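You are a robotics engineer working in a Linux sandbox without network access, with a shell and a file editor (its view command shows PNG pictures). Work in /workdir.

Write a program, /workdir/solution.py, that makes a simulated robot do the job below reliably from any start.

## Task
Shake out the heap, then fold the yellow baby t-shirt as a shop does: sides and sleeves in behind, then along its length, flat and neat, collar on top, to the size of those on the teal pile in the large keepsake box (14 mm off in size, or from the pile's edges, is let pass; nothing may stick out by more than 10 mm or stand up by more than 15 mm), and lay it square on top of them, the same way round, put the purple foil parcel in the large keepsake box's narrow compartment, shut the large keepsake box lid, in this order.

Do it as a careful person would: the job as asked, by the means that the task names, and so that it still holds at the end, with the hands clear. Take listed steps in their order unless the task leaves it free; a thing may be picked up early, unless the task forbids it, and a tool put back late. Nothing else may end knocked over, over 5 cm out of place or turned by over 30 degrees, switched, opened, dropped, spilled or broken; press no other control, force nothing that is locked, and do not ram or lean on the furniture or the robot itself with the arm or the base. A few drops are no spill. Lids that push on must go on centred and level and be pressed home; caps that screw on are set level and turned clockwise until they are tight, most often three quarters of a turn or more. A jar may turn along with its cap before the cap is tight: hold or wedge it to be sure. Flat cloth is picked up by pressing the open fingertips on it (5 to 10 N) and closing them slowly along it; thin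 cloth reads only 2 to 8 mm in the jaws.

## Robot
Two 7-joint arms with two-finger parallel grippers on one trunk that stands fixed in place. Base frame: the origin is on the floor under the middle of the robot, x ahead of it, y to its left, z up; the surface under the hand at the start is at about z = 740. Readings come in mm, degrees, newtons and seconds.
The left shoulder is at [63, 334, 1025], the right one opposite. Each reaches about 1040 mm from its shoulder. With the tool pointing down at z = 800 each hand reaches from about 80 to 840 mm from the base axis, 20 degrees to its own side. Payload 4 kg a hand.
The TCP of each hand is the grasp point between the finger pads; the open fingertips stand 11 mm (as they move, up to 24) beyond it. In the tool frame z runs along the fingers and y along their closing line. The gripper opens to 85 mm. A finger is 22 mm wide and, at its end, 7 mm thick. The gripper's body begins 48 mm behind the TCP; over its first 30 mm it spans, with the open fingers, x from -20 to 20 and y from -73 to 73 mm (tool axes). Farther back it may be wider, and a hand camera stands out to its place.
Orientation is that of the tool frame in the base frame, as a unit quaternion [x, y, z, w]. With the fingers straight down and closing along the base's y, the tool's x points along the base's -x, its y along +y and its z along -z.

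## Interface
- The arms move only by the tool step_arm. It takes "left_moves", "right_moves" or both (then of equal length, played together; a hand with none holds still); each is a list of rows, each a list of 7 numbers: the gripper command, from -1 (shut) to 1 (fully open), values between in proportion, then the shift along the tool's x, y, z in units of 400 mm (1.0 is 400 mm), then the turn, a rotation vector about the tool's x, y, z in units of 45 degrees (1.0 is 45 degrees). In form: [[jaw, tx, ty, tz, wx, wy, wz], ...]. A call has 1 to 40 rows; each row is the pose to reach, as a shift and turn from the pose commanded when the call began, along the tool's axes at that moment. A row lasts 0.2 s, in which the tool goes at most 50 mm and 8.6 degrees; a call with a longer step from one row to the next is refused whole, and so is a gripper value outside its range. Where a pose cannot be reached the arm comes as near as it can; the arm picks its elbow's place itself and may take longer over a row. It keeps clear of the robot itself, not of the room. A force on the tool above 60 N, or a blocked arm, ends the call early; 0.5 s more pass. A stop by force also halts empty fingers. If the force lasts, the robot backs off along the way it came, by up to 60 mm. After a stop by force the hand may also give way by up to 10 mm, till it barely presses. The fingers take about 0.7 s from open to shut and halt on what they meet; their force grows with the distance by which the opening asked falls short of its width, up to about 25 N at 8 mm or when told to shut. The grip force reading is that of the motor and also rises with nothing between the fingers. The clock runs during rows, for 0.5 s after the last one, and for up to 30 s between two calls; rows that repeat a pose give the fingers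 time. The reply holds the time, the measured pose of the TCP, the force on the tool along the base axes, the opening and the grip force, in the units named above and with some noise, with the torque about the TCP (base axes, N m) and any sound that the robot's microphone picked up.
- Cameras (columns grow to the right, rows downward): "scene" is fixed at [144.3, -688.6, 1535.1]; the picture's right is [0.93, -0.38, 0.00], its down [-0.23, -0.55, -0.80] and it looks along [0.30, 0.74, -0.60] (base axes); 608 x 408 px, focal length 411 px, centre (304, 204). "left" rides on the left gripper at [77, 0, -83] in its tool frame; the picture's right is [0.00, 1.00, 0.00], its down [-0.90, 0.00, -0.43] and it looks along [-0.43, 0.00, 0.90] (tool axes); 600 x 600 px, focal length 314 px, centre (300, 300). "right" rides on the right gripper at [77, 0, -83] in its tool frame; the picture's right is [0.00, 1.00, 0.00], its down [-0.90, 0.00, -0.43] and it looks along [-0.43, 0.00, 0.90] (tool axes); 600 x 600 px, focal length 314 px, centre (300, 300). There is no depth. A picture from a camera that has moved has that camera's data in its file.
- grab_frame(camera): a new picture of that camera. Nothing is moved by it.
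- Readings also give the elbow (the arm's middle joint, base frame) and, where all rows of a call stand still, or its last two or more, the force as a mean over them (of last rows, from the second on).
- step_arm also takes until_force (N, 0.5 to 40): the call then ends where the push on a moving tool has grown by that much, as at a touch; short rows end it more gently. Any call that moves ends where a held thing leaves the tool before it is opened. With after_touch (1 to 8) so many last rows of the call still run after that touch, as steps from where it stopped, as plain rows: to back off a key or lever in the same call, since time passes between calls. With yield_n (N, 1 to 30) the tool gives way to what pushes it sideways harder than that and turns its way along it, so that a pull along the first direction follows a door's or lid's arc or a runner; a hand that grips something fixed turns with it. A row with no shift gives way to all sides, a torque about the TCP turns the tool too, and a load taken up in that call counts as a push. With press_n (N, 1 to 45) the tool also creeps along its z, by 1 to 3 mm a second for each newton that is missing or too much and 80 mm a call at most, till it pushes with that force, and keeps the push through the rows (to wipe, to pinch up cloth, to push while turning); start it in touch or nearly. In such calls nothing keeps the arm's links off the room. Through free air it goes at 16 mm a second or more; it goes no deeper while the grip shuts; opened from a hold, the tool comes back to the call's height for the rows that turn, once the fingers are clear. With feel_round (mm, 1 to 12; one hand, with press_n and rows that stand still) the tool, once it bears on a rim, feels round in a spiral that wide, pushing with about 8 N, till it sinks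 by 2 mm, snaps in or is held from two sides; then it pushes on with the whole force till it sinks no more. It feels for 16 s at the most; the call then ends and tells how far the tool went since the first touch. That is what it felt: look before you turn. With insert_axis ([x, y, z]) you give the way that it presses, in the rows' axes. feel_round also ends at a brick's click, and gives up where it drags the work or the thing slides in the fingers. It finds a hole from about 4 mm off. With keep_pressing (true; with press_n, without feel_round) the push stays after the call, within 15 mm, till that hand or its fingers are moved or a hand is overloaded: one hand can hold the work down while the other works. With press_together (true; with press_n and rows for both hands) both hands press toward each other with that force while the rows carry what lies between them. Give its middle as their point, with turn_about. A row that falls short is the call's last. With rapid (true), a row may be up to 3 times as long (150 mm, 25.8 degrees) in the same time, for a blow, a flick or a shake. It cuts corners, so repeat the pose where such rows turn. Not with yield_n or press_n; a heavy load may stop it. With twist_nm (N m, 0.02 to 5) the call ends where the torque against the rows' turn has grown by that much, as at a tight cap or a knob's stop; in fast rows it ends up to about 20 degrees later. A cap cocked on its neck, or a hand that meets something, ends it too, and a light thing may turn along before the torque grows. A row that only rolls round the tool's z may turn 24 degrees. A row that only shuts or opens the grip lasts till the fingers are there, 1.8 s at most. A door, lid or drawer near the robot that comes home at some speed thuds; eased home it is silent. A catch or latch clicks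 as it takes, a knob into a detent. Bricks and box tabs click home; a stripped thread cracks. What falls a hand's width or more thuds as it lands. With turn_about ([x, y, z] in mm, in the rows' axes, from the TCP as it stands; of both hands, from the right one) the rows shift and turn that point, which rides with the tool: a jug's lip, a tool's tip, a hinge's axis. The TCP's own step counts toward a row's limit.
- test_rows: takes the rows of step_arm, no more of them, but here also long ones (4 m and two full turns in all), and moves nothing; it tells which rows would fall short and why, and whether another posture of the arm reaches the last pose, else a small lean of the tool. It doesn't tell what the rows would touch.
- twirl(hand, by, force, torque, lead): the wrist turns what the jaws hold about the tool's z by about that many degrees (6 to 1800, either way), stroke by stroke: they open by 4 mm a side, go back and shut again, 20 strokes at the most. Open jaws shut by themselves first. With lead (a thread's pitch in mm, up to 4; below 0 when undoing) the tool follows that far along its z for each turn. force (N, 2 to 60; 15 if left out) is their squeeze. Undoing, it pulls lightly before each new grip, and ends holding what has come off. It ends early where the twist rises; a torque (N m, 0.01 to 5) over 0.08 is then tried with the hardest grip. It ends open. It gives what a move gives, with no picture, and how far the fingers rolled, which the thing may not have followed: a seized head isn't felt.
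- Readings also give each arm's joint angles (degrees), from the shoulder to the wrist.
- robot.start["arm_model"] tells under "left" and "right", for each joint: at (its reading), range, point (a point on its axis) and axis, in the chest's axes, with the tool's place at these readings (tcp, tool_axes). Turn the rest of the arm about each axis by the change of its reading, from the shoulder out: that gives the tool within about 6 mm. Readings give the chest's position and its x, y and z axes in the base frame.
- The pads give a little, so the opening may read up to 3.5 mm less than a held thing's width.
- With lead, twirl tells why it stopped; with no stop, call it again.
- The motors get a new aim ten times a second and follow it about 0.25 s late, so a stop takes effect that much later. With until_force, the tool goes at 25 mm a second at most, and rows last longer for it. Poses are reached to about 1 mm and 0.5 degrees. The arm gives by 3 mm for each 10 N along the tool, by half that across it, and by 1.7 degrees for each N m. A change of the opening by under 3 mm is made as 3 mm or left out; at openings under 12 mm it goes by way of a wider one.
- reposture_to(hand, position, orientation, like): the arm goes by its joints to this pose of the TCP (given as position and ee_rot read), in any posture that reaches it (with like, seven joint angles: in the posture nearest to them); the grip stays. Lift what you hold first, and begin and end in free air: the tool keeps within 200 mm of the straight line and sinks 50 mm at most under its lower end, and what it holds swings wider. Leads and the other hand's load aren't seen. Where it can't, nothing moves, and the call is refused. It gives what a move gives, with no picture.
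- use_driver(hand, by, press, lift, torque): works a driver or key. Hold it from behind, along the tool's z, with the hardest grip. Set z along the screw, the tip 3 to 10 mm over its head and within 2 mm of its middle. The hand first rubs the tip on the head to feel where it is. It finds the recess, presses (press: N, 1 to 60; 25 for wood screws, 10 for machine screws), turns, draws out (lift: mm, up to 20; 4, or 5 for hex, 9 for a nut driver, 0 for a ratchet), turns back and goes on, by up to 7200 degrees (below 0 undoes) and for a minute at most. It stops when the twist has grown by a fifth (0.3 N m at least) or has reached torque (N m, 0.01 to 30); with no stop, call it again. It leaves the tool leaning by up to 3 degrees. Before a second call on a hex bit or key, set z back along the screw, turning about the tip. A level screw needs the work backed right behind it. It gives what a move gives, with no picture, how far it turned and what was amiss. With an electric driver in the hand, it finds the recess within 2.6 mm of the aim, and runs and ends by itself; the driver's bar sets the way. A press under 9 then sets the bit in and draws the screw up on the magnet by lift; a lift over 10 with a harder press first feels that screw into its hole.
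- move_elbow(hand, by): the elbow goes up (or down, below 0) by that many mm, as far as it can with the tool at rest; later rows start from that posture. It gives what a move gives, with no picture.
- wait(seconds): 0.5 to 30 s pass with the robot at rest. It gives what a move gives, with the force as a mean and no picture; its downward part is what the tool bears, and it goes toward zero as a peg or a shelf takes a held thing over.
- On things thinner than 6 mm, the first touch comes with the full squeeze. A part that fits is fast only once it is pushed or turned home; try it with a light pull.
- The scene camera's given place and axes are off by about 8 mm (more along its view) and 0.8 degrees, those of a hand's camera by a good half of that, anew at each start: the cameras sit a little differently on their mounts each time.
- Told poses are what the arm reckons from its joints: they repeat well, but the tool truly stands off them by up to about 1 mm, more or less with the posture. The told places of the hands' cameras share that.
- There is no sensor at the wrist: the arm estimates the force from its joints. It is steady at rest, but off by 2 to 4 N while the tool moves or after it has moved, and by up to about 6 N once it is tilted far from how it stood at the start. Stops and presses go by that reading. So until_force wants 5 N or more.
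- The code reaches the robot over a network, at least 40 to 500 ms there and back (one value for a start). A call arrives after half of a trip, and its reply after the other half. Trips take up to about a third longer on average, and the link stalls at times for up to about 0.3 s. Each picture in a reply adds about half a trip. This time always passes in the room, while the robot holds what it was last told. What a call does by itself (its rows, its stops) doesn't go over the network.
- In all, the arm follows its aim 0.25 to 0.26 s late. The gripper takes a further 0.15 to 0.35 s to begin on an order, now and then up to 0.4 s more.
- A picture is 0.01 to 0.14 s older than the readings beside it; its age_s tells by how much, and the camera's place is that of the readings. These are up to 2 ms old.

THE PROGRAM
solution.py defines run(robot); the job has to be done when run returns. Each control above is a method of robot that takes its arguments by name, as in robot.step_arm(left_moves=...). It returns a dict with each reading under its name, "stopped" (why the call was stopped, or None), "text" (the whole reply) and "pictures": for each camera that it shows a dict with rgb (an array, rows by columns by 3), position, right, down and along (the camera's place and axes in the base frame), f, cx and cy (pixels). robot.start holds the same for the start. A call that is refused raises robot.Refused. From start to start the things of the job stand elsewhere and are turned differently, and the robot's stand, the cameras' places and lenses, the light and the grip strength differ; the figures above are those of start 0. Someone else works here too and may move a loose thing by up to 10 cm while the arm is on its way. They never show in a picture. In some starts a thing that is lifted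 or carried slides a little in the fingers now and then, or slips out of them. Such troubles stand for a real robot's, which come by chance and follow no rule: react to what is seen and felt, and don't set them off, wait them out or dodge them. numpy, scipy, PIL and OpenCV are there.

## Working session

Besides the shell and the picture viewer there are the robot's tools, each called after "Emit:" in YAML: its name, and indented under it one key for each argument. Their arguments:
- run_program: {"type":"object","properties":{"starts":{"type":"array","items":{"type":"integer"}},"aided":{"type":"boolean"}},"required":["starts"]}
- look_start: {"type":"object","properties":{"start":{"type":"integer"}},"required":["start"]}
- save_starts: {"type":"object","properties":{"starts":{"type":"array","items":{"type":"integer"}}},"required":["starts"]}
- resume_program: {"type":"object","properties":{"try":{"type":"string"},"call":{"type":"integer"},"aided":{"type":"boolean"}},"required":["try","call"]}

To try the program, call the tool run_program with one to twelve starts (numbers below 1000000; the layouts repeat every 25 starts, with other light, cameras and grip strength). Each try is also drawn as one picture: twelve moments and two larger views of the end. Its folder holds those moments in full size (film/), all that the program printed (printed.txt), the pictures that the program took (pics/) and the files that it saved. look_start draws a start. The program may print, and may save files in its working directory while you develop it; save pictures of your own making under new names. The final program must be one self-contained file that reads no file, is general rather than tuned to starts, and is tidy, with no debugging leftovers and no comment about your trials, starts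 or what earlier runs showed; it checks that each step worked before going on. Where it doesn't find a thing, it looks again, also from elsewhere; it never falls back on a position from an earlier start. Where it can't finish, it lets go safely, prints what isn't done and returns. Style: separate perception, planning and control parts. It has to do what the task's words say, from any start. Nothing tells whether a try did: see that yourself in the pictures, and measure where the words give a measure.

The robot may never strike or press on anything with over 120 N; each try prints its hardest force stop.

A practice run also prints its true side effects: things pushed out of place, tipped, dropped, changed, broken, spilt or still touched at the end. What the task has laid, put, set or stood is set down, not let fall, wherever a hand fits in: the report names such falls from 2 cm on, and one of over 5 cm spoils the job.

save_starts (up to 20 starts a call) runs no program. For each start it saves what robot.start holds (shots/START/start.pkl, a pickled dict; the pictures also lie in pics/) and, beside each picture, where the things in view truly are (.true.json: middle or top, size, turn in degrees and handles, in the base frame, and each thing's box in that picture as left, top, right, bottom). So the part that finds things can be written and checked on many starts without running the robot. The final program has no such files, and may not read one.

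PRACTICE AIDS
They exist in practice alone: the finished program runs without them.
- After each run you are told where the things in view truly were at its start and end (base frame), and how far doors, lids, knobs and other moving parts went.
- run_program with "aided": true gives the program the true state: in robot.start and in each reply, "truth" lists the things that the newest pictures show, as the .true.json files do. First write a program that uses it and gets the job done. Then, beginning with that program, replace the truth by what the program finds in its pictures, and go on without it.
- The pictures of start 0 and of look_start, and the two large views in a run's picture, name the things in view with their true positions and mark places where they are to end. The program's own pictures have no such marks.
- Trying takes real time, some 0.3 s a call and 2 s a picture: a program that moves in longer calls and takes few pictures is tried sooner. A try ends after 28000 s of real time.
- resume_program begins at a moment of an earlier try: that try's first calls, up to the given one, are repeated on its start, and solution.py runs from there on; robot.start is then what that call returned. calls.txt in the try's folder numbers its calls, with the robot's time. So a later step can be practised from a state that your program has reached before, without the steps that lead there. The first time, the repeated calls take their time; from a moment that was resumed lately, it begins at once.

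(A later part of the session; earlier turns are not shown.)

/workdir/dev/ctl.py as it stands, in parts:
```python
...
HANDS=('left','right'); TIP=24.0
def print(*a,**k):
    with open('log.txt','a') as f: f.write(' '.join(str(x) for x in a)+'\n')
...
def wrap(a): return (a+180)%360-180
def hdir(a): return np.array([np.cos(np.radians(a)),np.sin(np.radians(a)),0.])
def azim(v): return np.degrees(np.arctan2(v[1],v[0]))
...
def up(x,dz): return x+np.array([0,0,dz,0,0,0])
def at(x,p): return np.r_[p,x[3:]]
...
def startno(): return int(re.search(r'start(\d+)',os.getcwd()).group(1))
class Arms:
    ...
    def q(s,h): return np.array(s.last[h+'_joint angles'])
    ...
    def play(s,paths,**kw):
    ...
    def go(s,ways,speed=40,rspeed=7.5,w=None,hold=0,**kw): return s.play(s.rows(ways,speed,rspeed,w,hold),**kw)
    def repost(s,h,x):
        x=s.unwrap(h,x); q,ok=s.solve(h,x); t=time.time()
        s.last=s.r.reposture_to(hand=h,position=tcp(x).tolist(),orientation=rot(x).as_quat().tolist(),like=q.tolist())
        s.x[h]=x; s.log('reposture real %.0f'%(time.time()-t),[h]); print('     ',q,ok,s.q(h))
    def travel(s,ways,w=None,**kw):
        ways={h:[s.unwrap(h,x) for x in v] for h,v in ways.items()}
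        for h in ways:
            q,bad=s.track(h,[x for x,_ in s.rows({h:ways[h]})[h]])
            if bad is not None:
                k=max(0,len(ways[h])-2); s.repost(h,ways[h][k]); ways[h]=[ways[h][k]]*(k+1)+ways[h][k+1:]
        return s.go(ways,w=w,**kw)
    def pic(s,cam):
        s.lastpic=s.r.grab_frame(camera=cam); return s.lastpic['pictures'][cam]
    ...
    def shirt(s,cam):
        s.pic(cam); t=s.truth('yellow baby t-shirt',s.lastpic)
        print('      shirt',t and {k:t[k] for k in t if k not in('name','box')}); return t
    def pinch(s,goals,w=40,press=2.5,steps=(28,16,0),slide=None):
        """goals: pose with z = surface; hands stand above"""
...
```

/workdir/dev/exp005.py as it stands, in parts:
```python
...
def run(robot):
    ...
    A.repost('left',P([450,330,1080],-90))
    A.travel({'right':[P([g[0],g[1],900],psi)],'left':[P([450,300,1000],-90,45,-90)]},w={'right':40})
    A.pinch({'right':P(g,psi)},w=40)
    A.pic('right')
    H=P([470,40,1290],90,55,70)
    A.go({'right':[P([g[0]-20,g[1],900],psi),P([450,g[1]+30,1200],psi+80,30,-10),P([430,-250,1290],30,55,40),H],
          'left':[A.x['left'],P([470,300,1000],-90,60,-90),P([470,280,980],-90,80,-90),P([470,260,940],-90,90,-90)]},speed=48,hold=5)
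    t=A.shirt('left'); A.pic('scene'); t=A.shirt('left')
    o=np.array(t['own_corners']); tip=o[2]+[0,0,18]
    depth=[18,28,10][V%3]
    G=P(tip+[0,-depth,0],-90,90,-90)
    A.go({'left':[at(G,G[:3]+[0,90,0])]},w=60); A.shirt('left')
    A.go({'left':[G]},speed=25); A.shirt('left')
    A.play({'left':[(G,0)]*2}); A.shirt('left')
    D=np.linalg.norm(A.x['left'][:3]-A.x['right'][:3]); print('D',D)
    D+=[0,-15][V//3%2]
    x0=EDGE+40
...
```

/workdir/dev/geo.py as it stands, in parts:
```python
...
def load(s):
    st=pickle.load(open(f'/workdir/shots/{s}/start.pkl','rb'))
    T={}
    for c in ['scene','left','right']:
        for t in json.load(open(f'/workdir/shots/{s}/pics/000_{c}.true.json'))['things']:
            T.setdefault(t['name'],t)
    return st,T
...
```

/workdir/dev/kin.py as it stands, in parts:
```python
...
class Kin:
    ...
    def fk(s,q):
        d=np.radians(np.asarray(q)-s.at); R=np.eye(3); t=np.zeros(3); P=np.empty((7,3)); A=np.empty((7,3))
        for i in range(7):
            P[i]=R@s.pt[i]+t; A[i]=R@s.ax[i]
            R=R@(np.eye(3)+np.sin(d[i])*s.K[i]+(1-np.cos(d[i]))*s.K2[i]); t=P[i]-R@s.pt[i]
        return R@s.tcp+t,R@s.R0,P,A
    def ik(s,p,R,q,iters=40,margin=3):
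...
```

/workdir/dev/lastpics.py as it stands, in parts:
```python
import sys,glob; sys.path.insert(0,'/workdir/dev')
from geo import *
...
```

View /workdir/view/a.png

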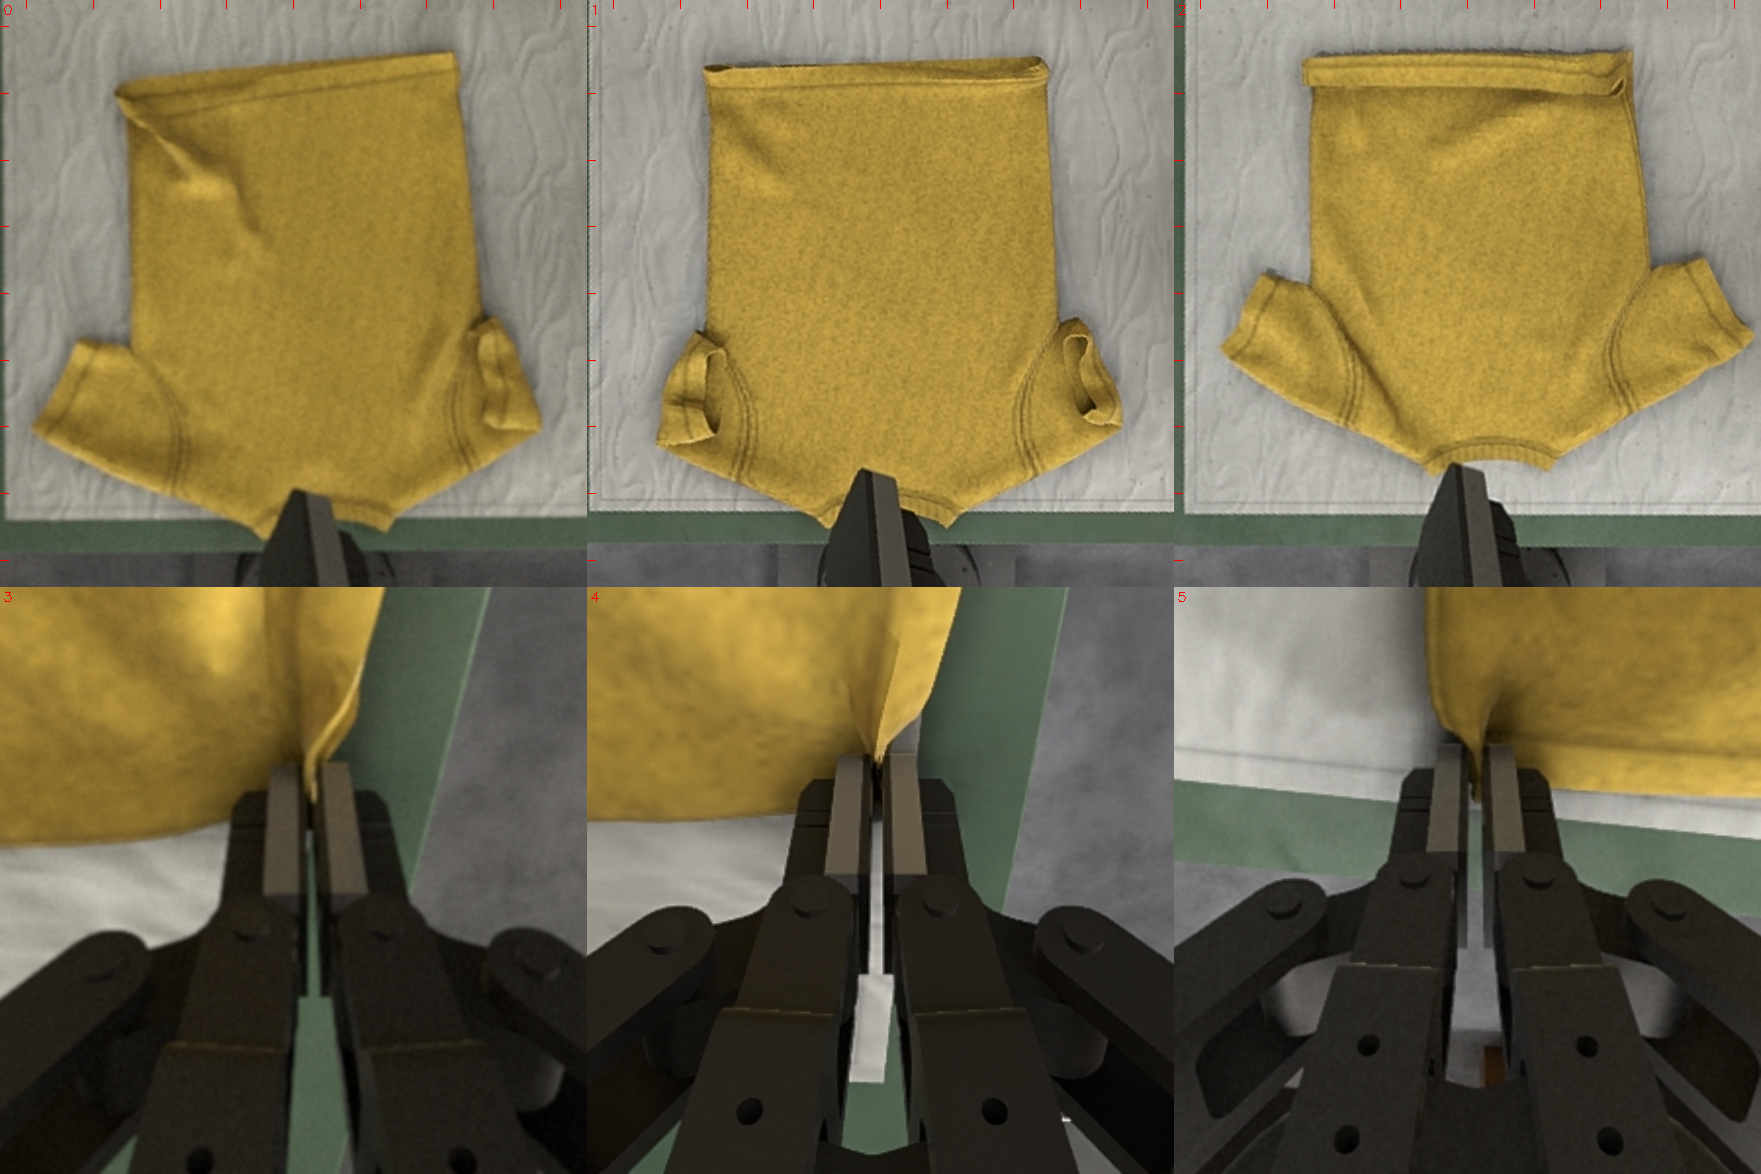

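```bash
cd /workdir; cp solution.py dev/exp006.py; cat > dev/fake.py <<'E'
import sys,os,pickle,numpy as np
sys.path.insert(0,'/workdir/dev')
from kin import Kin
from scipy.spatial.transform import Rotation as Rot
class Fake:
    class Refused(Exception): pass
    def __init__(s,n,truth):
        s.start=pickle.load(open(f'/workdir/shots/{n%25}/start.pkl','rb')); s.K={h:Kin(s.start,h) for h in('left','right')}
        s.q={h:np.array(s.start[h+'_joint angles']) for h in s.K}; s.w={h:85 for h in s.K}; s.t=0; s.truth=truth; s.n=0
        s.p={h:np.array(s.start[h+'_position']) for h in s.K}; s.R={h:Rot.from_quat(s.start[h+'_ee_rot']) for h in s.K}
        s.start['truth']=truth(0); s.mind=1e9
    def reply(s,text=''):
        r=dict(t=s.t,stopped=None,text=text)
        for h in s.K:
            r.update({h+'_position':s.p[h].tolist(),h+'_ee_rot':s.R[h].as_quat().tolist(),h+'_ft_force':[0,0,0],h+'_gripper_width':s.w[h],h+'_grip_force':0,h+'_joint angles':s.q[h].tolist()})
        return r
    def gap(s):
        pts=[]
        for h in s.K:
            p,R,P,A=s.K[h].fk(s.q[h]); S,E,W=P[1],P[3],P[5]; u=np.linspace(0,1,9)[:,None]; z=R[:,2]
            c=np.vstack([S+(E-S)*u,E+(W-E)*u,W+(p-70*z-W)*u,[p+R@[77,0,-83]],[p+10*z]]); pts.append((c,np.r_[[50]*9,[46]*9,[45]*9,25,15]))
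        return (np.linalg.norm(pts[0][0][:,None]-pts[1][0],axis=2)-pts[0][1][:,None]-pts[1][1]).min()
    def step_arm(s,left_moves=None,right_moves=None,rapid=False,**k):
        M={h:m for h,m in(('left',left_moves),('right',right_moves)) if m}; p0=dict(s.p); R0=dict(s.R); g=1e9; bad=None
        for i in range(len(next(iter(M.values())))):
            for h,m in M.items():
                r=np.array(m[i]); p=p0[h]+R0[h].apply(r[1:4]*400); R=R0[h]*Rot.from_rotvec(r[4:]*45,degrees=True)
                f=3 if rapid else 1
                if np.linalg.norm(p-s.p[h])>50*f or np.degrees((s.R[h].inv()*R).magnitude())>8.6*f: print('TOO LONG',h,i,p,s.p[h])
                s.q[h],ok=s.K[h].ik(p,R.as_matrix(),s.q[h],iters=12,margin=.5); s.p[h]=p; s.R[h]=R; s.w[h]=(r[0]+1)*42.5
                if not ok and bad is None: bad=(h,i,p.round(),s.q[h].round())
            g=min(g,s.gap()); s.t+=.2
        s.t+=1; s.n+=1
        if bad: print('  call',s.n,'UNREACHABLE',bad)
        if g<15: print('  call',s.n,'gap',round(g),s.p)
        return s.reply()
    def reposture_to(s,hand,position,orientation,like):
        s.q[hand]=np.array(like); s.p[hand]=np.array(position); s.R[hand]=Rot.from_quat(orientation); return s.reply()
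    def grab_frame(s,camera):
        r=s.reply(); r['pictures']={camera:None}; r['truth']=s.truth(1); return r
E
cat > solution.py <<'E'
import sys,os; sys.path.insert(0,'/workdir/dev')
from ctl import *
E,YC=315,90
SG={'left':1,'right':-1}
SH=[(50,0,0),(50,0,0),(-50,0,0),(50,0,0),(-50,0,0),(50,0,0),(0,0,0),(0,0,0)]
def shake(A): A.play({h:[(at(A.x[h],A.x[h][:3]+d),0) for d in SH] for h in HANDS},rapid=True)
def look(A,tag):
    A.robot_tag=tag
    A.go({'left':[up(A.x['left'],70),P([E+190,YC,1060],0,20,0)],'right':[up(A.x['right'],70),P([E+60,YC-280,1000],60)]},w=40,speed=48)
    print('LOOK',tag,len(os.listdir('pics')) if os.path.exists('pics') else ''); return A.shirt('left')
def first(A):
    t=A.truth('yellow baby t-shirt'); c=np.array(t['centre']); hy=azim(np.array(t['neck'])-c)
    u,v=hdir(hy),hdir(hy+90)
    g=c+u*38-v*78; g[2]=741; psi=hy+100
    A.repost('right',P([g[0]-80,g[1],1080],psi)); A.repost('left',P([450,330,1080],-90))
    A.travel({'right':[P([g[0],g[1],900],psi)],'left':[P([450,300,1000],-90,45,-90)]},w={'right':40})
    A.pinch({'right':P(g,psi)},w=40)
    H=P([450,40,1290],90,55,70)
    A.go({'right':[P([g[0]-20,g[1],900],psi),P([430,g[1]+30,1200],psi,30,-10),P([400,-250,1290],60,55,40),H],
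          'left':[A.x['left'],P([450,300,1000],-90,60,-90),P([450,280,980],-90,80,-90),P([450,260,940],-90,90,-90)]},speed=48,hold=5)
    t=A.shirt('left'); o=np.array(t['own_corners']); tip=o[3]+[0,0,12]
    G=P(tip+[0,-20,0],-90,90,-90)
    A.go({'left':[at(G,G[:3]+[0,90,0]),G]},w=60,speed=30)
    A.play({'left':[(G,0)]*2})
    D=np.linalg.norm(A.x['left'][:3]-A.x['right'][:3]); print('D',D)
    A.go({h:[P([E+100,YC+SG[h]*D/2,1150],-90*SG[h],20,-90*SG[h])] for h in HANDS})
    shake(A)
    way=[(E+10,1100),(E+30,1030),(E+270,790),(E+320,765),(E+330,750)]
    A.go({h:[P([x,YC+SG[h]*D/2,z],-90*SG[h],10,-90*SG[h]) for x,z in way] for h in HANDS},speed=40)
    A.play({h:[(A.x[h],45)] for h in HANDS})
def second(A,t,turn,inset):
    o=np.array(t['own_corners'])[:2]; o=o[np.argsort(-o[:,1])]; o[:,2]=741
    ac=hdir(azim(o[0]-o[1])); a=azim(ac)-90; out=-hdir(a)
    G={'left':P(o[0]+out*inset-ac*3,a-90),'right':P(o[1]+out*inset+ac*3,a+90)}
    A.go({h:[up(G[h],60)] for h in HANDS},w=36,speed=48)
    A.pinch(G,w=36,steps=(24,14,0)); A.pic('left')
    D=np.linalg.norm(G['left'][:3]-G['right'][:3]); print('D',D)
    def both(way,**k): A.go({h:[P([x,YC+SG[h]*D/2,z],G[h][3]-a,l,0) for x,z,l in way] for h in HANDS},**k)
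    both([(E+130,900,0),(E+100,1130,10)]); shake(A)
    if turn: both([(E-30,1100,0),(E-30,950,0),(E+80,830,0),(E+320,775,0),(E+385,755,0),(E+400,746,0)])
    else: both([(E+460,1130,50),(E+450,1060,45),(E+150,800,10),(E+70,760,0),(E+50,746,0)])
    A.play({h:[(A.x[h],36)] for h in HANDS})
class Frame:
    def __init__(s,t):
        o=np.array(t['own_corners']); n=np.array(t['neck']); m=o[:2].mean(0)
        s.S=hdir(azim(m-n)); s.a=azim(s.S); s.o=n-12*s.S; s.o[2]=741
        if s.S[0]<0: s.a=wrap(s.a+180)
        s.T=hdir(s.a+90)
        c=np.array([s.st(p) for p in o]); s.hem=dict(zip(HANDS,c[:2][np.argsort(-c[:2,1])])); s.sl=dict(zip(HANDS,c[2:][np.argsort(-c[2:,1])]))
        print('frame',s.o,s.a,s.hem,s.sl)
    def st(s,p): return np.array([(p-s.o)@s.S,(p-s.o)@s.T])
    def p(s,a,b,z=0): return s.o+a*s.S+b*s.T+[0,0,z]
def arc(a,b,hf,z1):
    d=np.linalg.norm((b-a)[:2]); return [a+(b-a)*f+np.array([0,0,zz,0,0,0]) for f,zz in((.08,.22*d*hf),(.3,.42*d*hf),(.55,.46*d*hf),(.85,.25*d*hf+z1),(1,z1))]
def flip(A,moves,hf=1.,z1=7,w=32,speed=25):
    A.travel({h:[up(A.x[h],max(0,800-A.x[h][2])),up(a,60)] for h,(a,b) in moves.items()},w=w,speed=48)
    A.pinch({h:a for h,(a,b) in moves.items()},w=w,steps=(w*.65,14,0))
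    A.go({h:arc(a,b,hf,z1) for h,(a,b) in moves.items()},speed=speed)
    A.play({h:[(A.x[h],26)] for h in moves})
    A.go({h:[at(A.x[h],A.x[h][:3]+12*hdir(azim(b-a))+[0,0,3]),at(A.x[h],A.x[h][:3]+20*hdir(azim(b-a))+[0,0,60])] for h,(a,b) in moves.items()},speed=30)
W=77
def side(F,h,which,psi,lean=0,ld=0):
    g=SG[h]; s,t=(F.sl[h]+[14,-4*g]) if which=='sl' else (F.hem[h]+[-4,5*g])
    return P(F.p(s,t),F.a+psi,lean,F.a+ld),P(F.p(s,g*2*W-t+g*6),F.a+psi,lean,F.a+ld)
def away(A,h): A.go({h:[P([E+120,YC+SG[h]*300,950],0)]},speed=48)
def inbox(A):
    c=np.array([546,-295,784.]); return c,hdir(11),hdir(101),11
def run(robot):
    A=Arms(robot); V=startno()//25-13
    first(A); t=look(A,'lay1')
    second(A,t,V<8,[4,8][V%2]); t=look(A,'lay2'); F=Frame(t)
    c,U,Vv,ba=inbox(A)
    if V<8:
        if V<2:
            away(A,'left'); flip(A,{'right':side(F,'right','sl',0)}); A.pic('scene'); away(A,'right')
            flip(A,{'left':side(F,'left','sl',0)}); t=look(A,'sleeves'); F.hem=Frame(t).hem
            flip(A,{h:side(F,h,'hem',0,20,-20*SG[h]*0) for h in ['left']}); away(A,'left'); flip(A,{h:side(F,h,'hem',0,20,0) for h in ['right']})
        elif V<4:
            away(A,'left'); flip(A,{'right':side(F,'right','hem',0,20,0)}); A.pic('scene'); flip(A,{'right':side(F,'right','sl',0)}); look(A,'right')
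            flip(A,{'left':side(F,'left','hem',0,20,0)}); flip(A,{'left':side(F,'left','sl',0)})
        else:
            flip(A,{'right':side(F,'right','sl',0),'left':side(F,'right','hem',0,15,0)},hf=[1,.7][V%2]); look(A,'right')
            flip(A,{'right':side(F,'left','sl',90,35,90),'left':side(F,'left','hem',0)},hf=[1,.7][V%2])
        t=look(A,'sides'); L=np.mean([F.hem[h][0] for h in HANDS])+13
        def pair(s,tt,z=0,ln=20): return {h:P(F.p(s,SG[h]*tt,z),F.a-90*SG[h],ln,F.a-90*SG[h]) for h in HANDS}
        def pairo(s,tt,z=0,ln=20): return {h:P(F.p(s,SG[h]*tt,z),F.a+90*SG[h],ln,F.a-90*SG[h]) for h in HANDS}
        def pair(s,tt,z=0,ln=20): return {h:P(F.p(s,SG[h]*tt,z),F.a-90*SG[h],ln,F.a-90*SG[h]) for h in HANDS}
        if V<6:
            a,b=pair(L-8,62,1,25),pair(20,62,0,25)
            flip(A,{h:(a[h],b[h]) for h in HANDS},hf=.9,z1=10,speed=35)
        else:
            a,b=pair(20,62,0,25),pair(L-28,62,0,25)
            flip(A,{h:(a[h],b[h]) for h in HANDS},hf=.9,z1=10,speed=35,w=40)
        t=look(A,'half')
        s0={0:20,1:16,2:L/2-10,3:L/2-6,4:24,5:14,6:L-30,7:L-24}[V]; G=pair(s0,62,3,25)
        A.go({h:[up(G[h],70)] for h in HANDS},w=44,speed=48); A.pinch(G,w=44,steps=(30,18,0)); A.pic('left')
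        def bx(u,z,ln=0): return {h:P(c+u*U+SG[h]*62*Vv+[0,0,z],ba-90*SG[h],25,ba-90*SG[h])+np.r_[0,0,0,0,ln*U[:2]] for h in HANDS}
        mid=F.p(L/4 if V<6 else L*3/4,0)
        lift=[{h:at(G[h],G[h][:3]+(mid-F.p(s0,0))*f+[0,0,z]) for h in HANDS} for f,z in((.2,50),(1,170),(1,280))]
        if V in(2,3): way=lift+[bx(40,240,20),bx(75,190,25),bx(65,160,25),bx(-10,100,20),bx(-60,45,20),bx(-76,20,20)]
        else: way=lift+[bx(-80,240,10),bx(-80,160,10),bx(0,100,15),bx(50,45,20),bx(66,20,20)]
        A.go({h:[w[h] for w in way] for h in HANDS},speed=35); A.pic('scene')
    else:
        def under(h,ps,ds,hh):
            g=SG[h]; G={k:P(F.p(ps[k][0],g*W),F.a+ps[k][1],ps[k][2],F.a+ps[k][1]) for k in HANDS}
            A.go({k:[up(G[k],60)] for k in HANDS},w=30,speed=48); A.pinch(G,w=30,steps=(20,14,0))
            way=[(-10,30),(-30,hh*.8),(-30,hh),(ds*.5,hh*.5),(ds-15,25),(ds,6)]
            A.go({k:[at(G[k],G[k][:3]+g*F.T*d+[0,0,z]) for d,z in way] for k in HANDS},speed=30)
            A.play({k:[(A.x[k],24)] for k in HANDS})
            A.go({k:[at(A.x[k],A.x[k][:3]+g*F.T*14+[0,0,2]),at(A.x[k],A.x[k][:3]+g*F.T*20+[0,0,50])] for k in HANDS})
        L=np.mean([F.hem[h][0] for h in HANDS])+13
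        sa=[36,46][V%2]; hh=[140,110][V//2%2]
        under('left',{'left':(sa,0,15),'right':(L-16,0,0)},70,hh); t=look(A,'left'); F=Frame2(t,F)
        under('right',{'left':(sa,0,15),'right':(L-16,0,0)},70,hh); t=look(A,'sides'); F=Frame2(t,F)
        G={h:P(F.p(L/2,SG[h]*60,1),F.a-90*SG[h],25,F.a-90*SG[h]) for h in HANDS}
        A.go({h:[up(G[h],70)] for h in HANDS},w=36,speed=48); A.pinch(G,w=36,steps=(24,14,0))
        def bx(u,z,ln=0): return {h:P(c+u*U+SG[h]*60*Vv+[0,0,z],ba-90*SG[h],25,ba-90*SG[h])+np.r_[0,0,0,0,ln*U[:2]] for h in HANDS}
        way=[{h:up(G[h],z) for h in HANDS} for z in(100,290)]+[bx(40,250,20),bx(75,195,25),bx(65,160,25),bx(-10,100,20),bx(-60,45,25),bx(-76,16,30)]
        A.go({h:[w[h] for w in way[:3]] for h in HANDS},speed=35); A.pic('scene')
        A.go({h:[w[h] for w in way[3:]] for h in HANDS},speed=30); A.pic('scene')
    A.play({h:[(A.x[h],30)] for h in HANDS})
    A.go({h:[at(A.x[h],A.x[h][:3]+[-10,0,90])] for h in HANDS})
    A.go({'left':[P([400,200,1000],-60)],'right':[P(c-90*U+[0,0,240],ba)]},w=60,speed=48)
    t=A.shirt('right'); A.pic('scene')
def Frame2(t,F):
    n=np.array(t['neck']); d=n-12*F.S-F.o; d[2]=0; F.o=F.o+d; return F
E
cat > dev/dry.py <<'E'
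import sys,os; sys.path[:0]=['/workdir/dev','/workdir']
from fake import *
import solution, ctl
for V in range(12):
    n=22+25*(V+13); d=f'/tmp/dry/999_start{n}'; os.makedirs(d,exist_ok=True); os.chdir(d); k=[0]
    def truth(i):
        S=[dict(centre=[473,-601,772],neck=[528,-674,749]),dict(own_corners=[[0,0,0]]*3+[[450,50,950]]),dict(own_corners=[[380,200,741],[380,-30,741],[0,0,0],[0,0,0]]),
           dict(own_corners=[[715,205,741],[715,-25,741],[470,-95,741],[470,275,741]],neck=[385,90,741]) if V<8 else dict(own_corners=[[365,205,741],[365,-25,741],[620,-95,741],[620,275,741]],neck=[695,90,741])]
        return [dict(name='yellow baby t-shirt',**S[min(k[0],3)])]
    sh=ctl.Arms.__dict__.get('_sh') or ctl.Arms.shirt; ctl.Arms._sh=sh
    def shirt(s,c): k[0]+=1; return sh(s,c)
    ctl.Arms.shirt=shirt
    r=Fake(n,truth); print('V',V); solution.run(r); print('   t',round(r.t))
E
python3 dev/dry.py 2>&1 | cut -c1-200
```

```text
V 0
   t 155
V 1
   t 155
V 2
   t 149
V 3
   t 149
V 4
  call 20 gap -59 {'left': array([704.8,  50. , 771.2]), 'right': array([484., 111., 772.])}
  call 21 gap -31 {'left': array([704.8,  50. , 771.2]), 'right': array([484., 111., 772.])}
  call 22 gap -38 {'left': array([704.8,  70. , 831.2]), 'right': array([484., 131., 832.])}
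  call 23 gap -55 {'left': array([ 496.8,   90. , 1082.6]), 'right': array([ 375., -190., 1024.])}
   t 126
V 5
  call 20 gap -48 {'left': array([704.8,  50. , 771.2]), 'right': array([484., 111., 772.])}
  call 21 gap -31 {'left': array([704.8,  50. , 771.2]), 'right': array([484., 111., 772.])}
  call 22 gap -38 {'left': array([704.8,  70. , 831.2]), 'right': array([484., 131., 832.])}
  call 23 gap -55 {'left': array([ 496.8,   90. , 1082.6]), 'right': array([ 375., -190., 1024.])}
   t 126
V 6
  call 20 gap -59 {'left': array([704.8,  50. , 771.2]), 'right': array([484., 111., 772.])}
  call 21 gap -31 {'left': array([704.8,  50. , 771.2]), 'right': array([484., 111., 772.])}
  call 22 gap -38 {'left': array([704.8,  70. , 831.2]), 'right': array([484., 131., 832.])}
  call 23 gap -55 {'left': array([ 496.8,   90. , 1082.6]), 'right': array([ 375., -190., 1024.])}
   t 126
V 7
  call 20 gap -48 {'left': array([704.8,  50. , 771.2]), 'right': array([484., 111., 772.])}
  call 21 gap -31 {'left': array([704.8,  50. , 771.2]), 'right': array([484., 111., 772.])}
  call 22 gap -38 {'left': array([704.8,  70. , 831.2]), 'right': array([484., 131., 832.])}
  call 23 gap -55 {'left': array([ 496.8,   90. , 1082.6]), 'right': array([ 375., -190., 1024.])}
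   t 126
V 8
  call 20 gap 14 {'left': array([664.8, 237. , 770.2]), 'right': array([368., 237., 771.])}
   t 110
V 9
  call 20 gap 14 {'left': array([654.8, 237. , 770.2]), 'right': array([368., 237., 771.])}
   t 110
V 10
   t 110
V 11
   t 110
```

```bash
cd /workdir; python3 - <<'E'
s=open('solution.py').read()
s=s.replace("flip(A,{'right':side(F,'right','sl',0),'left':side(F,'right','hem',0,15,0)},hf=[1,.7][V%2]); look(A,'right')","flip(A,{'right':side(F,'right','sl',90,40,90),'left':side(F,'right','hem',0,10,0)},hf=[1,.7][V%2]); look(A,'right')")
open('solution.py','w').write(s)
E
python3 dev/dry.py 2>&1 | cut -c1-200 | grep -v '^   t' | tr '\n' ' '
```

```text
V 0 V 1 V 2 V 3 V 4 V 5 V 6 V 7 V 8   call 20 gap 14 {'left': array([664.8, 237. , 770.2]), 'right': array([368., 237., 771.])} V 9   call 20 gap 14 {'left': array([654.8, 237. , 770.2]), 'right': array([368., 237., 771.])} V 10 V 11 
```

Emit:
run_program:
  starts: [347,372,397,422,447,472,497,522,547,572,597,622]
  aided: true

```text
start 347: the program ran to its end; ended at 191 s after 68 calls; force stops 0; side effects: none; picture: runs/007_start347/film.png
truly, at the start (base frame, mm): yellow baby t-shirt middle [473.0, -601.0, 772.0], its own corners (two of the hem, then the upper outer ends) [[431.0, -550.0, 742.0], [451.0, -587.0, 742.0], [434.0, -685.0, 745.0], [561.0, -552.0, 741.0]], the middle of its top edge [529.0, -674.0, 749.0], 25% lying open; purple foil parcel middle [526.0, 394.0, 758.0], turned -150.0 degrees; large keepsake box's narrow compartment top [573.0, -426.0, 782.0], turned -80.0 degrees; large keepsake box lid middle [709.0, -298.0, 942.0], turned to 102.0 degrees (shut 0.0, open 102.0)
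truly, at the end (base frame, mm): yellow baby t-shirt middle [500.0, -261.0, 805.0], its own corners (two of the hem, then the upper outer ends) [[474.0, -149.0, 748.0], [501.0, -190.0, 779.0], [511.0, -391.0, 765.0], [417.0, -207.0, 814.0]], the middle of its top edge [551.0, -349.0, 805.0], 33% lying open; purple foil parcel middle [526.0, 394.0, 758.0], turned -150.0 degrees; large keepsake box's narrow compartment top [574.0, -426.0, 782.0], turned -80.0 degrees; large keepsake box lid middle [709.0, -299.0, 942.0], turned to 102.0 degrees (shut 0.0, open 102.0); folded teal t-shirt middle [547.0, -295.0, 774.0], turned -79.0 degrees; large keepsake box middle [556.0, -326.0, 782.0], turned -80.0 degrees; folded teal t-shirt middle [552.0, -289.0, 754.0], turned -80.0 degrees
truly, parts that move: large keepsake box lid turns from 0 (shut) to 102 (open) degrees: 102 at the start, 102 to 102 on the way, 102 at the end

start 372: the program ran to its end; ended at 188 s after 68 calls; force stops 0; side effects: none; picture: runs/007_start372/film.png
truly, at the start (base frame, mm): yellow baby t-shirt middle [473.0, -601.0, 772.0], its own corners (two of the hem, then the upper outer ends) [[431.0, -550.0, 742.0], [450.0, -587.0, 742.0], [434.0, -685.0, 745.0], [561.0, -553.0, 741.0]], the middle of its top edge [528.0, -674.0, 749.0], 25% lying open; purple foil parcel middle [526.0, 393.0, 758.0], turned -150.0 degrees; large keepsake box's narrow compartment top [573.0, -426.0, 782.0], turned -80.0 degrees; large keepsake box lid middle [709.0, -298.0, 942.0], turned to 102.0 degrees (shut 0.0, open 102.0)
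truly, at the end (base frame, mm): yellow baby t-shirt middle [484.0, -246.0, 806.0], its own corners (two of the hem, then the upper outer ends) [[389.0, -131.0, 746.0], [538.0, -155.0, 793.0], [501.0, -315.0, 833.0], [444.0, -203.0, 801.0]], the middle of its top edge [541.0, -345.0, 786.0], 32% lying open; purple foil parcel middle [526.0, 393.0, 758.0], turned -150.0 degrees; large keepsake box's narrow compartment top [573.0, -428.0, 782.0], turned -80.0 degrees; large keepsake box lid middle [710.0, -302.0, 942.0], turned to 102.0 degrees (shut 0.0, open 102.0); folded teal t-shirt middle [548.0, -297.0, 774.0], turned -80.0 degrees; large keepsake box middle [556.0, -328.0, 782.0], turned -80.0 degrees; folded teal t-shirt middle [553.0, -291.0, 754.0], turned -81.0 degrees
truly, parts that move: large keepsake box lid turns from 0 (shut) to 102 (open) degrees: 102 at the start, 102 to 102 on the way, 102 at the end

start 397: the program ran to its end; ended at 231 s after 66 calls; force stops 0; side effects: none; picture: runs/007_start397/film.png
truly, at the start (base frame, mm): yellow baby t-shirt middle [473.0, -601.0, 772.0], its own corners (two of the hem, then the upper outer ends) [[431.0, -550.0, 742.0], [450.0, -587.0, 742.0], [434.0, -685.0, 745.0], [561.0, -553.0, 741.0]], the middle of its top edge [528.0, -674.0, 749.0], 25% lying open; purple foil parcel middle [526.0, 393.0, 758.0], turned -150.0 degrees; large keepsake box's narrow compartment top [573.0, -426.0, 782.0], turned -80.0 degrees; large keepsake box lid middle [709.0, -298.0, 942.0], turned to 102.0 degrees (shut 0.0, open 102.0)
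truly, at the end (base frame, mm): yellow baby t-shirt middle [513.0, -299.0, 801.0], its own corners (two of the hem, then the upper outer ends) [[599.0, -208.0, 794.0], [577.0, -330.0, 786.0], [530.0, -276.0, 802.0], [523.0, -327.0, 804.0]], the middle of its top edge [595.0, -274.0, 787.0], 26% lying open; purple foil parcel middle [526.0, 393.0, 758.0], turned -150.0 degrees; large keepsake box's narrow compartment top [570.0, -430.0, 782.0], turned -81.0 degrees; large keepsake box lid middle [708.0, -305.0, 942.0], turned to 102.0 degrees (shut 0.0, open 102.0); folded teal t-shirt middle [545.0, -299.0, 774.0], turned -81.0 degrees; large keepsake box middle [554.0, -330.0, 782.0], turned -81.0 degrees; folded teal t-shirt middle [551.0, -293.0, 754.0], turned -81.0 degrees
truly, parts that move: large keepsake box lid turns from 0 (shut) to 102 (open) degrees: 102 at the start, 102 to 102 on the way, 102 at the end

start 422: the program ran to its end; ended at 175 s after 66 calls; force stops 0; side effects: none; picture: runs/007_start422/film.png
truly, at the start (base frame, mm): yellow baby t-shirt middle [473.0, -601.0, 772.0], its own corners (two of the hem, then the upper outer ends) [[431.0, -550.0, 742.0], [450.0, -587.0, 742.0], [434.0, -685.0, 745.0], [561.0, -553.0, 741.0]], the middle of its top edge [528.0, -674.0, 749.0], 25% lying open; purple foil parcel middle [526.0, 393.0, 758.0], turned -150.0 degrees; large keepsake box's narrow compartment top [573.0, -426.0, 782.0], turned -80.0 degrees; large keepsake box lid middle [709.0, -298.0, 942.0], turned to 102.0 degrees (shut 0.0, open 102.0)
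truly, at the end (base frame, mm): yellow baby t-shirt middle [517.0, -305.0, 797.0], its own corners (two of the hem, then the upper outer ends) [[630.0, -235.0, 796.0], [633.0, -368.0, 769.0], [575.0, -408.0, 822.0], [460.0, -296.0, 785.0]], the middle of its top edge [545.0, -276.0, 786.0], 39% lying open; purple foil parcel middle [526.0, 393.0, 758.0], turned -150.0 degrees; large keepsake box's narrow compartment top [572.0, -426.0, 782.0], turned -80.0 degrees; large keepsake box lid middle [707.0, -298.0, 942.0], turned to 102.0 degrees (shut 0.0, open 102.0); large keepsake box middle [554.0, -326.0, 782.0], turned -80.0 degrees
truly, parts that move: large keepsake box lid turns from 0 (shut) to 102 (open) degrees: 102 at the start, 102 to 102 on the way, 102 at the end

start 447: the program ran to its end; ended at 159 s after 54 calls; force stops 0; side effects: none; picture: runs/007_start447/film.png
truly, at the start (base frame, mm): yellow baby t-shirt middle [473.0, -601.0, 772.0], its own corners (two of the hem, then the upper outer ends) [[431.0, -550.0, 742.0], [451.0, -587.0, 742.0], [434.0, -685.0, 745.0], [561.0, -552.0, 741.0]], the middle of its top edge [529.0, -674.0, 749.0], 25% lying open; purple foil parcel middle [526.0, 394.0, 758.0], turned -150.0 degrees; large keepsake box's narrow compartment top [573.0, -426.0, 782.0], turned -80.0 degrees; large keepsake box lid middle [709.0, -298.0, 942.0], turned to 102.0 degrees (shut 0.0, open 102.0)
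truly, at the end (base frame, mm): yellow baby t-shirt middle [557.0, 54.0, 748.0], its own corners (two of the hem, then the upper outer ends) [[752.0, 59.0, 744.0], [714.0, -44.0, 750.0], [450.0, -99.0, 752.0], [498.0, 132.0, 768.0]], the middle of its top edge [410.0, 107.0, 742.0], 63% lying open; purple foil parcel middle [526.0, 394.0, 758.0], turned -150.0 degrees; large keepsake box's narrow compartment top [566.0, -424.0, 782.0], turned -82.0 degrees; large keepsake box lid middle [706.0, -302.0, 942.0], turned to 102.0 degrees (shut 0.0, open 102.0); folded teal t-shirt middle [544.0, -292.0, 774.0], turned -82.0 degrees; large keepsake box middle [552.0, -323.0, 782.0], turned -82.0 degrees
truly, parts that move: large keepsake box lid turns from 0 (shut) to 102 (open) degrees: 102 at the start, 102 to 102 on the way, 102 at the end

start 472: the program ran to its end; ended at 157 s after 54 calls; force stops 1, the hardest at 60 N; side effects: none; picture: runs/007_start472/film.png
truly, at the start (base frame, mm): yellow baby t-shirt middle [473.0, -601.0, 772.0], its own corners (two of the hem, then the upper outer ends) [[431.0, -550.0, 742.0], [450.0, -587.0, 742.0], [434.0, -685.0, 745.0], [561.0, -553.0, 741.0]], the middle of its top edge [528.0, -674.0, 749.0], 25% lying open; purple foil parcel middle [526.0, 393.0, 758.0], turned -150.0 degrees; large keepsake box's narrow compartment top [573.0, -426.0, 782.0], turned -80.0 degrees; large keepsake box lid middle [709.0, -298.0, 942.0], turned to 102.0 degrees (shut 0.0, open 102.0)
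truly, at the end (base frame, mm): yellow baby t-shirt middle [538.0, 111.0, 747.0], its own corners (two of the hem, then the upper outer ends) [[720.0, 216.0, 747.0], [710.0, 79.0, 753.0], [448.0, 79.0, 763.0], [447.0, 170.0, 755.0]], the middle of its top edge [380.0, 104.0, 742.0], 63% lying open; purple foil parcel middle [526.0, 393.0, 758.0], turned -150.0 degrees; large keepsake box's narrow compartment top [573.0, -426.0, 782.0], turned -80.0 degrees; large keepsake box lid middle [709.0, -299.0, 942.0], turned to 102.0 degrees (shut 0.0, open 102.0); folded teal t-shirt middle [547.0, -296.0, 774.0], turned -80.0 degrees; large keepsake box middle [556.0, -326.0, 782.0], turned -80.0 degrees; folded teal t-shirt middle [552.0, -289.0, 754.0], turned -80.0 degrees
truly, parts that move: large keepsake box lid turns from 0 (shut) to 102 (open) degrees: 102 at the start, 102 to 102 on the way, 102 at the end

start 497: the program ran to its end; ended at 163 s after 54 calls; force stops 0; side effects: none; picture: runs/007_start497/film.png
truly, at the start (base frame, mm): yellow baby t-shirt middle [473.0, -601.0, 772.0], its own corners (two of the hem, then the upper outer ends) [[431.0, -550.0, 742.0], [450.0, -587.0, 742.0], [434.0, -685.0, 745.0], [561.0, -553.0, 741.0]], the middle of its top edge [528.0, -674.0, 749.0], 25% lying open; purple foil parcel middle [526.0, 393.0, 758.0], turned -150.0 degrees; large keepsake box's narrow compartment top [573.0, -426.0, 782.0], turned -80.0 degrees; large keepsake box lid middle [709.0, -298.0, 942.0], turned to 102.0 degrees (shut 0.0, open 102.0)
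truly, at the end (base frame, mm): yellow baby t-shirt middle [515.0, -249.0, 807.0], its own corners (two of the hem, then the upper outer ends) [[637.0, -243.0, 795.0], [640.0, -299.0, 802.0], [470.0, -212.0, 755.0], [448.0, -190.0, 810.0]], the middle of its top edge [521.0, -157.0, 809.0], 32% lying open; purple foil parcel middle [526.0, 393.0, 758.0], turned -150.0 degrees; large keepsake box's narrow compartment top [575.0, -428.0, 782.0], turned -83.0 degrees; large keepsake box lid middle [717.0, -308.0, 942.0], turned to 102.0 degrees (shut 0.0, open 102.0); folded teal t-shirt middle [555.0, -296.0, 774.0], turned -82.0 degrees; large keepsake box middle [562.0, -327.0, 782.0], turned -83.0 degrees; folded teal t-shirt middle [561.0, -291.0, 754.0], turned -83.0 degrees
truly, parts that move: large keepsake box lid turns from 0 (shut) to 102 (open) degrees: 102 at the start, 102 to 102 on the way, 102 at the end

start 522: the program ran to its end; ended at 166 s after 54 calls; force stops 0; side effects: none; picture: runs/007_start522/film.png
truly, at the start (base frame, mm): yellow baby t-shirt middle [473.0, -601.0, 772.0], its own corners (two of the hem, then the upper outer ends) [[431.0, -550.0, 742.0], [451.0, -587.0, 742.0], [434.0, -685.0, 745.0], [561.0, -552.0, 741.0]], the middle of its top edge [529.0, -674.0, 749.0], 25% lying open; purple foil parcel middle [526.0, 394.0, 758.0], turned -150.0 degrees; large keepsake box's narrow compartment top [573.0, -426.0, 782.0], turned -80.0 degrees; large keepsake box lid middle [709.0, -298.0, 942.0], turned to 102.0 degrees (shut 0.0, open 102.0)
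truly, at the end (base frame, mm): yellow baby t-shirt middle [536.0, -311.0, 801.0], its own corners (two of the hem, then the upper outer ends) [[627.0, -240.0, 796.0], [611.0, -298.0, 793.0], [535.0, -419.0, 806.0], [441.0, -278.0, 804.0]], the middle of its top edge [590.0, -348.0, 809.0], 34% lying open; purple foil parcel middle [526.0, 394.0, 758.0], turned -150.0 degrees; large keepsake box's narrow compartment top [574.0, -430.0, 782.0], turned -83.0 degrees; large keepsake box lid middle [717.0, -310.0, 942.0], turned to 102.0 degrees (shut 0.0, open 102.0); folded teal t-shirt middle [554.0, -298.0, 774.0], turned -82.0 degrees; large keepsake box middle [562.0, -329.0, 782.0], turned -83.0 degrees
truly, parts that move: large keepsake box lid turns from 0 (shut) to 102 (open) degrees: 102 at the start, 102 to 102 on the way, 102 at the end

start 547: the program ran to its end; ended at 158 s after 48 calls; force stops 0; side effects: none; picture: runs/007_start547/film.png
truly, at the start (base frame, mm): yellow baby t-shirt middle [473.0, -601.0, 772.0], its own corners (two of the hem, then the upper outer ends) [[431.0, -550.0, 742.0], [450.0, -587.0, 742.0], [434.0, -685.0, 745.0], [561.0, -553.0, 741.0]], the middle of its top edge [528.0, -674.0, 749.0], 25% lying open; purple foil parcel middle [526.0, 393.0, 758.0], turned -150.0 degrees; large keepsake box's narrow compartment top [573.0, -426.0, 782.0], turned -80.0 degrees; large keepsake box lid middle [709.0, -298.0, 942.0], turned to 102.0 degrees (shut 0.0, open 102.0)
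truly, at the end (base frame, mm): yellow baby t-shirt middle [534.0, -293.0, 799.0], its own corners (two of the hem, then the upper outer ends) [[565.0, -213.0, 786.0], [602.0, -341.0, 786.0], [601.0, -352.0, 805.0], [536.0, -180.0, 773.0]], the middle of its top edge [626.0, -290.0, 786.0], 36% lying open; purple foil parcel middle [526.0, 393.0, 758.0], turned -150.0 degrees; large keepsake box's narrow compartment top [571.0, -425.0, 782.0], turned -79.0 degrees; large keepsake box lid middle [706.0, -297.0, 942.0], turned to 102.0 degrees (shut 0.0, open 102.0); folded teal t-shirt middle [543.0, -295.0, 774.0], turned -79.0 degrees; large keepsake box middle [552.0, -326.0, 782.0], turned -79.0 degrees; folded teal t-shirt middle [549.0, -289.0, 754.0], turned -80.0 degrees
truly, parts that move: large keepsake box lid turns from 0 (shut) to 102 (open) degrees: 102 at the start, 102 to 102 on the way, 102 at the end

start 572: the program ran to its end; ended at 146 s after 48 calls; force stops 1, the hardest at 60 N; side effects: none; picture: runs/007_start572/film.png
truly, at the start (base frame, mm): yellow baby t-shirt middle [473.0, -601.0, 772.0], its own corners (two of the hem, then the upper outer ends) [[431.0, -550.0, 742.0], [451.0, -587.0, 742.0], [434.0, -685.0, 745.0], [561.0, -552.0, 741.0]], the middle of its top edge [529.0, -674.0, 749.0], 25% lying open; purple foil parcel middle [526.0, 394.0, 758.0], turned -150.0 degrees; large keepsake box's narrow compartment top [573.0, -426.0, 782.0], turned -80.0 degrees; large keepsake box lid middle [709.0, -298.0, 942.0], turned to 102.0 degrees (shut 0.0, open 102.0)
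truly, at the end (base frame, mm): yellow baby t-shirt middle [536.0, -291.0, 802.0], its own corners (two of the hem, then the upper outer ends) [[596.0, -197.0, 761.0], [595.0, -356.0, 787.0], [604.0, -335.0, 798.0], [530.0, -166.0, 818.0]], the middle of its top edge [625.0, -279.0, 786.0], 35% lying open; purple foil parcel middle [526.0, 394.0, 758.0], turned -150.0 degrees; large keepsake box's narrow compartment top [573.0, -426.0, 782.0], turned -80.0 degrees; large keepsake box lid middle [708.0, -298.0, 942.0], turned to 102.0 degrees (shut 0.0, open 102.0); folded teal t-shirt middle [546.0, -295.0, 774.0], turned -79.0 degrees; large keepsake box middle [555.0, -326.0, 782.0], turned -80.0 degrees; folded teal t-shirt middle [551.0, -289.0, 754.0], turned -80.0 degrees
truly, parts that move: large keepsake box lid turns from 0 (shut) to 102 (open) degrees: 102 at the start, 102 to 102 on the way, 102 at the end

start 597: the program ran to its end; ended at 166 s after 48 calls; force stops 0; side effects: none; picture: runs/007_start597/film.png
truly, at the start (base frame, mm): yellow baby t-shirt middle [473.0, -601.0, 772.0], its own corners (two of the hem, then the upper outer ends) [[431.0, -550.0, 742.0], [451.0, -587.0, 742.0], [434.0, -685.0, 745.0], [561.0, -552.0, 741.0]], the middle of its top edge [529.0, -674.0, 749.0], 25% lying open; purple foil parcel middle [526.0, 394.0, 758.0], turned -150.0 degrees; large keepsake box's narrow compartment top [573.0, -426.0, 782.0], turned -80.0 degrees; large keepsake box lid middle [709.0, -298.0, 942.0], turned to 102.0 degrees (shut 0.0, open 102.0)
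truly, at the end (base frame, mm): yellow baby t-shirt middle [532.0, -294.0, 799.0], its own corners (two of the hem, then the upper outer ends) [[570.0, -210.0, 785.0], [600.0, -356.0, 789.0], [593.0, -314.0, 791.0], [553.0, -173.0, 797.0]], the middle of its top edge [622.0, -284.0, 786.0], 36% lying open; purple foil parcel middle [526.0, 394.0, 758.0], turned -150.0 degrees; large keepsake box's narrow compartment top [570.0, -426.0, 782.0], turned -79.0 degrees; large keepsake box lid middle [705.0, -297.0, 942.0], turned to 102.0 degrees (shut 0.0, open 102.0); folded teal t-shirt middle [542.0, -295.0, 774.0], turned -79.0 degrees; large keepsake box middle [551.0, -326.0, 782.0], turned -79.0 degrees; folded teal t-shirt middle [548.0, -289.0, 754.0], turned -80.0 degrees
truly, parts that move: large keepsake box lid turns from 0 (shut) to 102 (open) degrees: 102 at the start, 102 to 102 on the way, 102 at the end

start 622: the program ran to its end; ended at 151 s after 48 calls; force stops 0; side effects: none; picture: runs/007_start622/film.png
truly, at the start (base frame, mm): yellow baby t-shirt middle [473.0, -601.0, 772.0], its own corners (two of the hem, then the upper outer ends) [[431.0, -550.0, 742.0], [451.0, -587.0, 742.0], [434.0, -685.0, 745.0], [561.0, -552.0, 741.0]], the middle of its top edge [529.0, -674.0, 749.0], 25% lying open; purple foil parcel middle [526.0, 394.0, 758.0], turned -150.0 degrees; large keepsake box's narrow compartment top [573.0, -426.0, 782.0], turned -80.0 degrees; large keepsake box lid middle [709.0, -298.0, 942.0], turned to 102.0 degrees (shut 0.0, open 102.0)
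truly, at the end (base frame, mm): yellow baby t-shirt middle [533.0, -287.0, 798.0], its own corners (two of the hem, then the upper outer ends) [[559.0, -208.0, 770.0], [592.0, -359.0, 789.0], [579.0, -298.0, 790.0], [539.0, -170.0, 770.0]], the middle of its top edge [635.0, -288.0, 786.0], 38% lying open; purple foil parcel middle [526.0, 394.0, 758.0], turned -150.0 degrees; large keepsake box's narrow compartment top [571.0, -425.0, 782.0], turned -79.0 degrees; large keepsake box lid middle [706.0, -297.0, 942.0], turned to 102.0 degrees (shut 0.0, open 102.0); folded teal t-shirt middle [543.0, -295.0, 774.0], turned -79.0 degrees; large keepsake box middle [552.0, -326.0, 782.0], turned -79.0 degrees; folded teal t-shirt middle [548.0, -289.0, 754.0], turned -80.0 degrees
truly, parts that move: large keepsake box lid turns from 0 (shut) to 102 (open) degrees: 102 at the start, 102 to 102 on the way, 102 at the end
```

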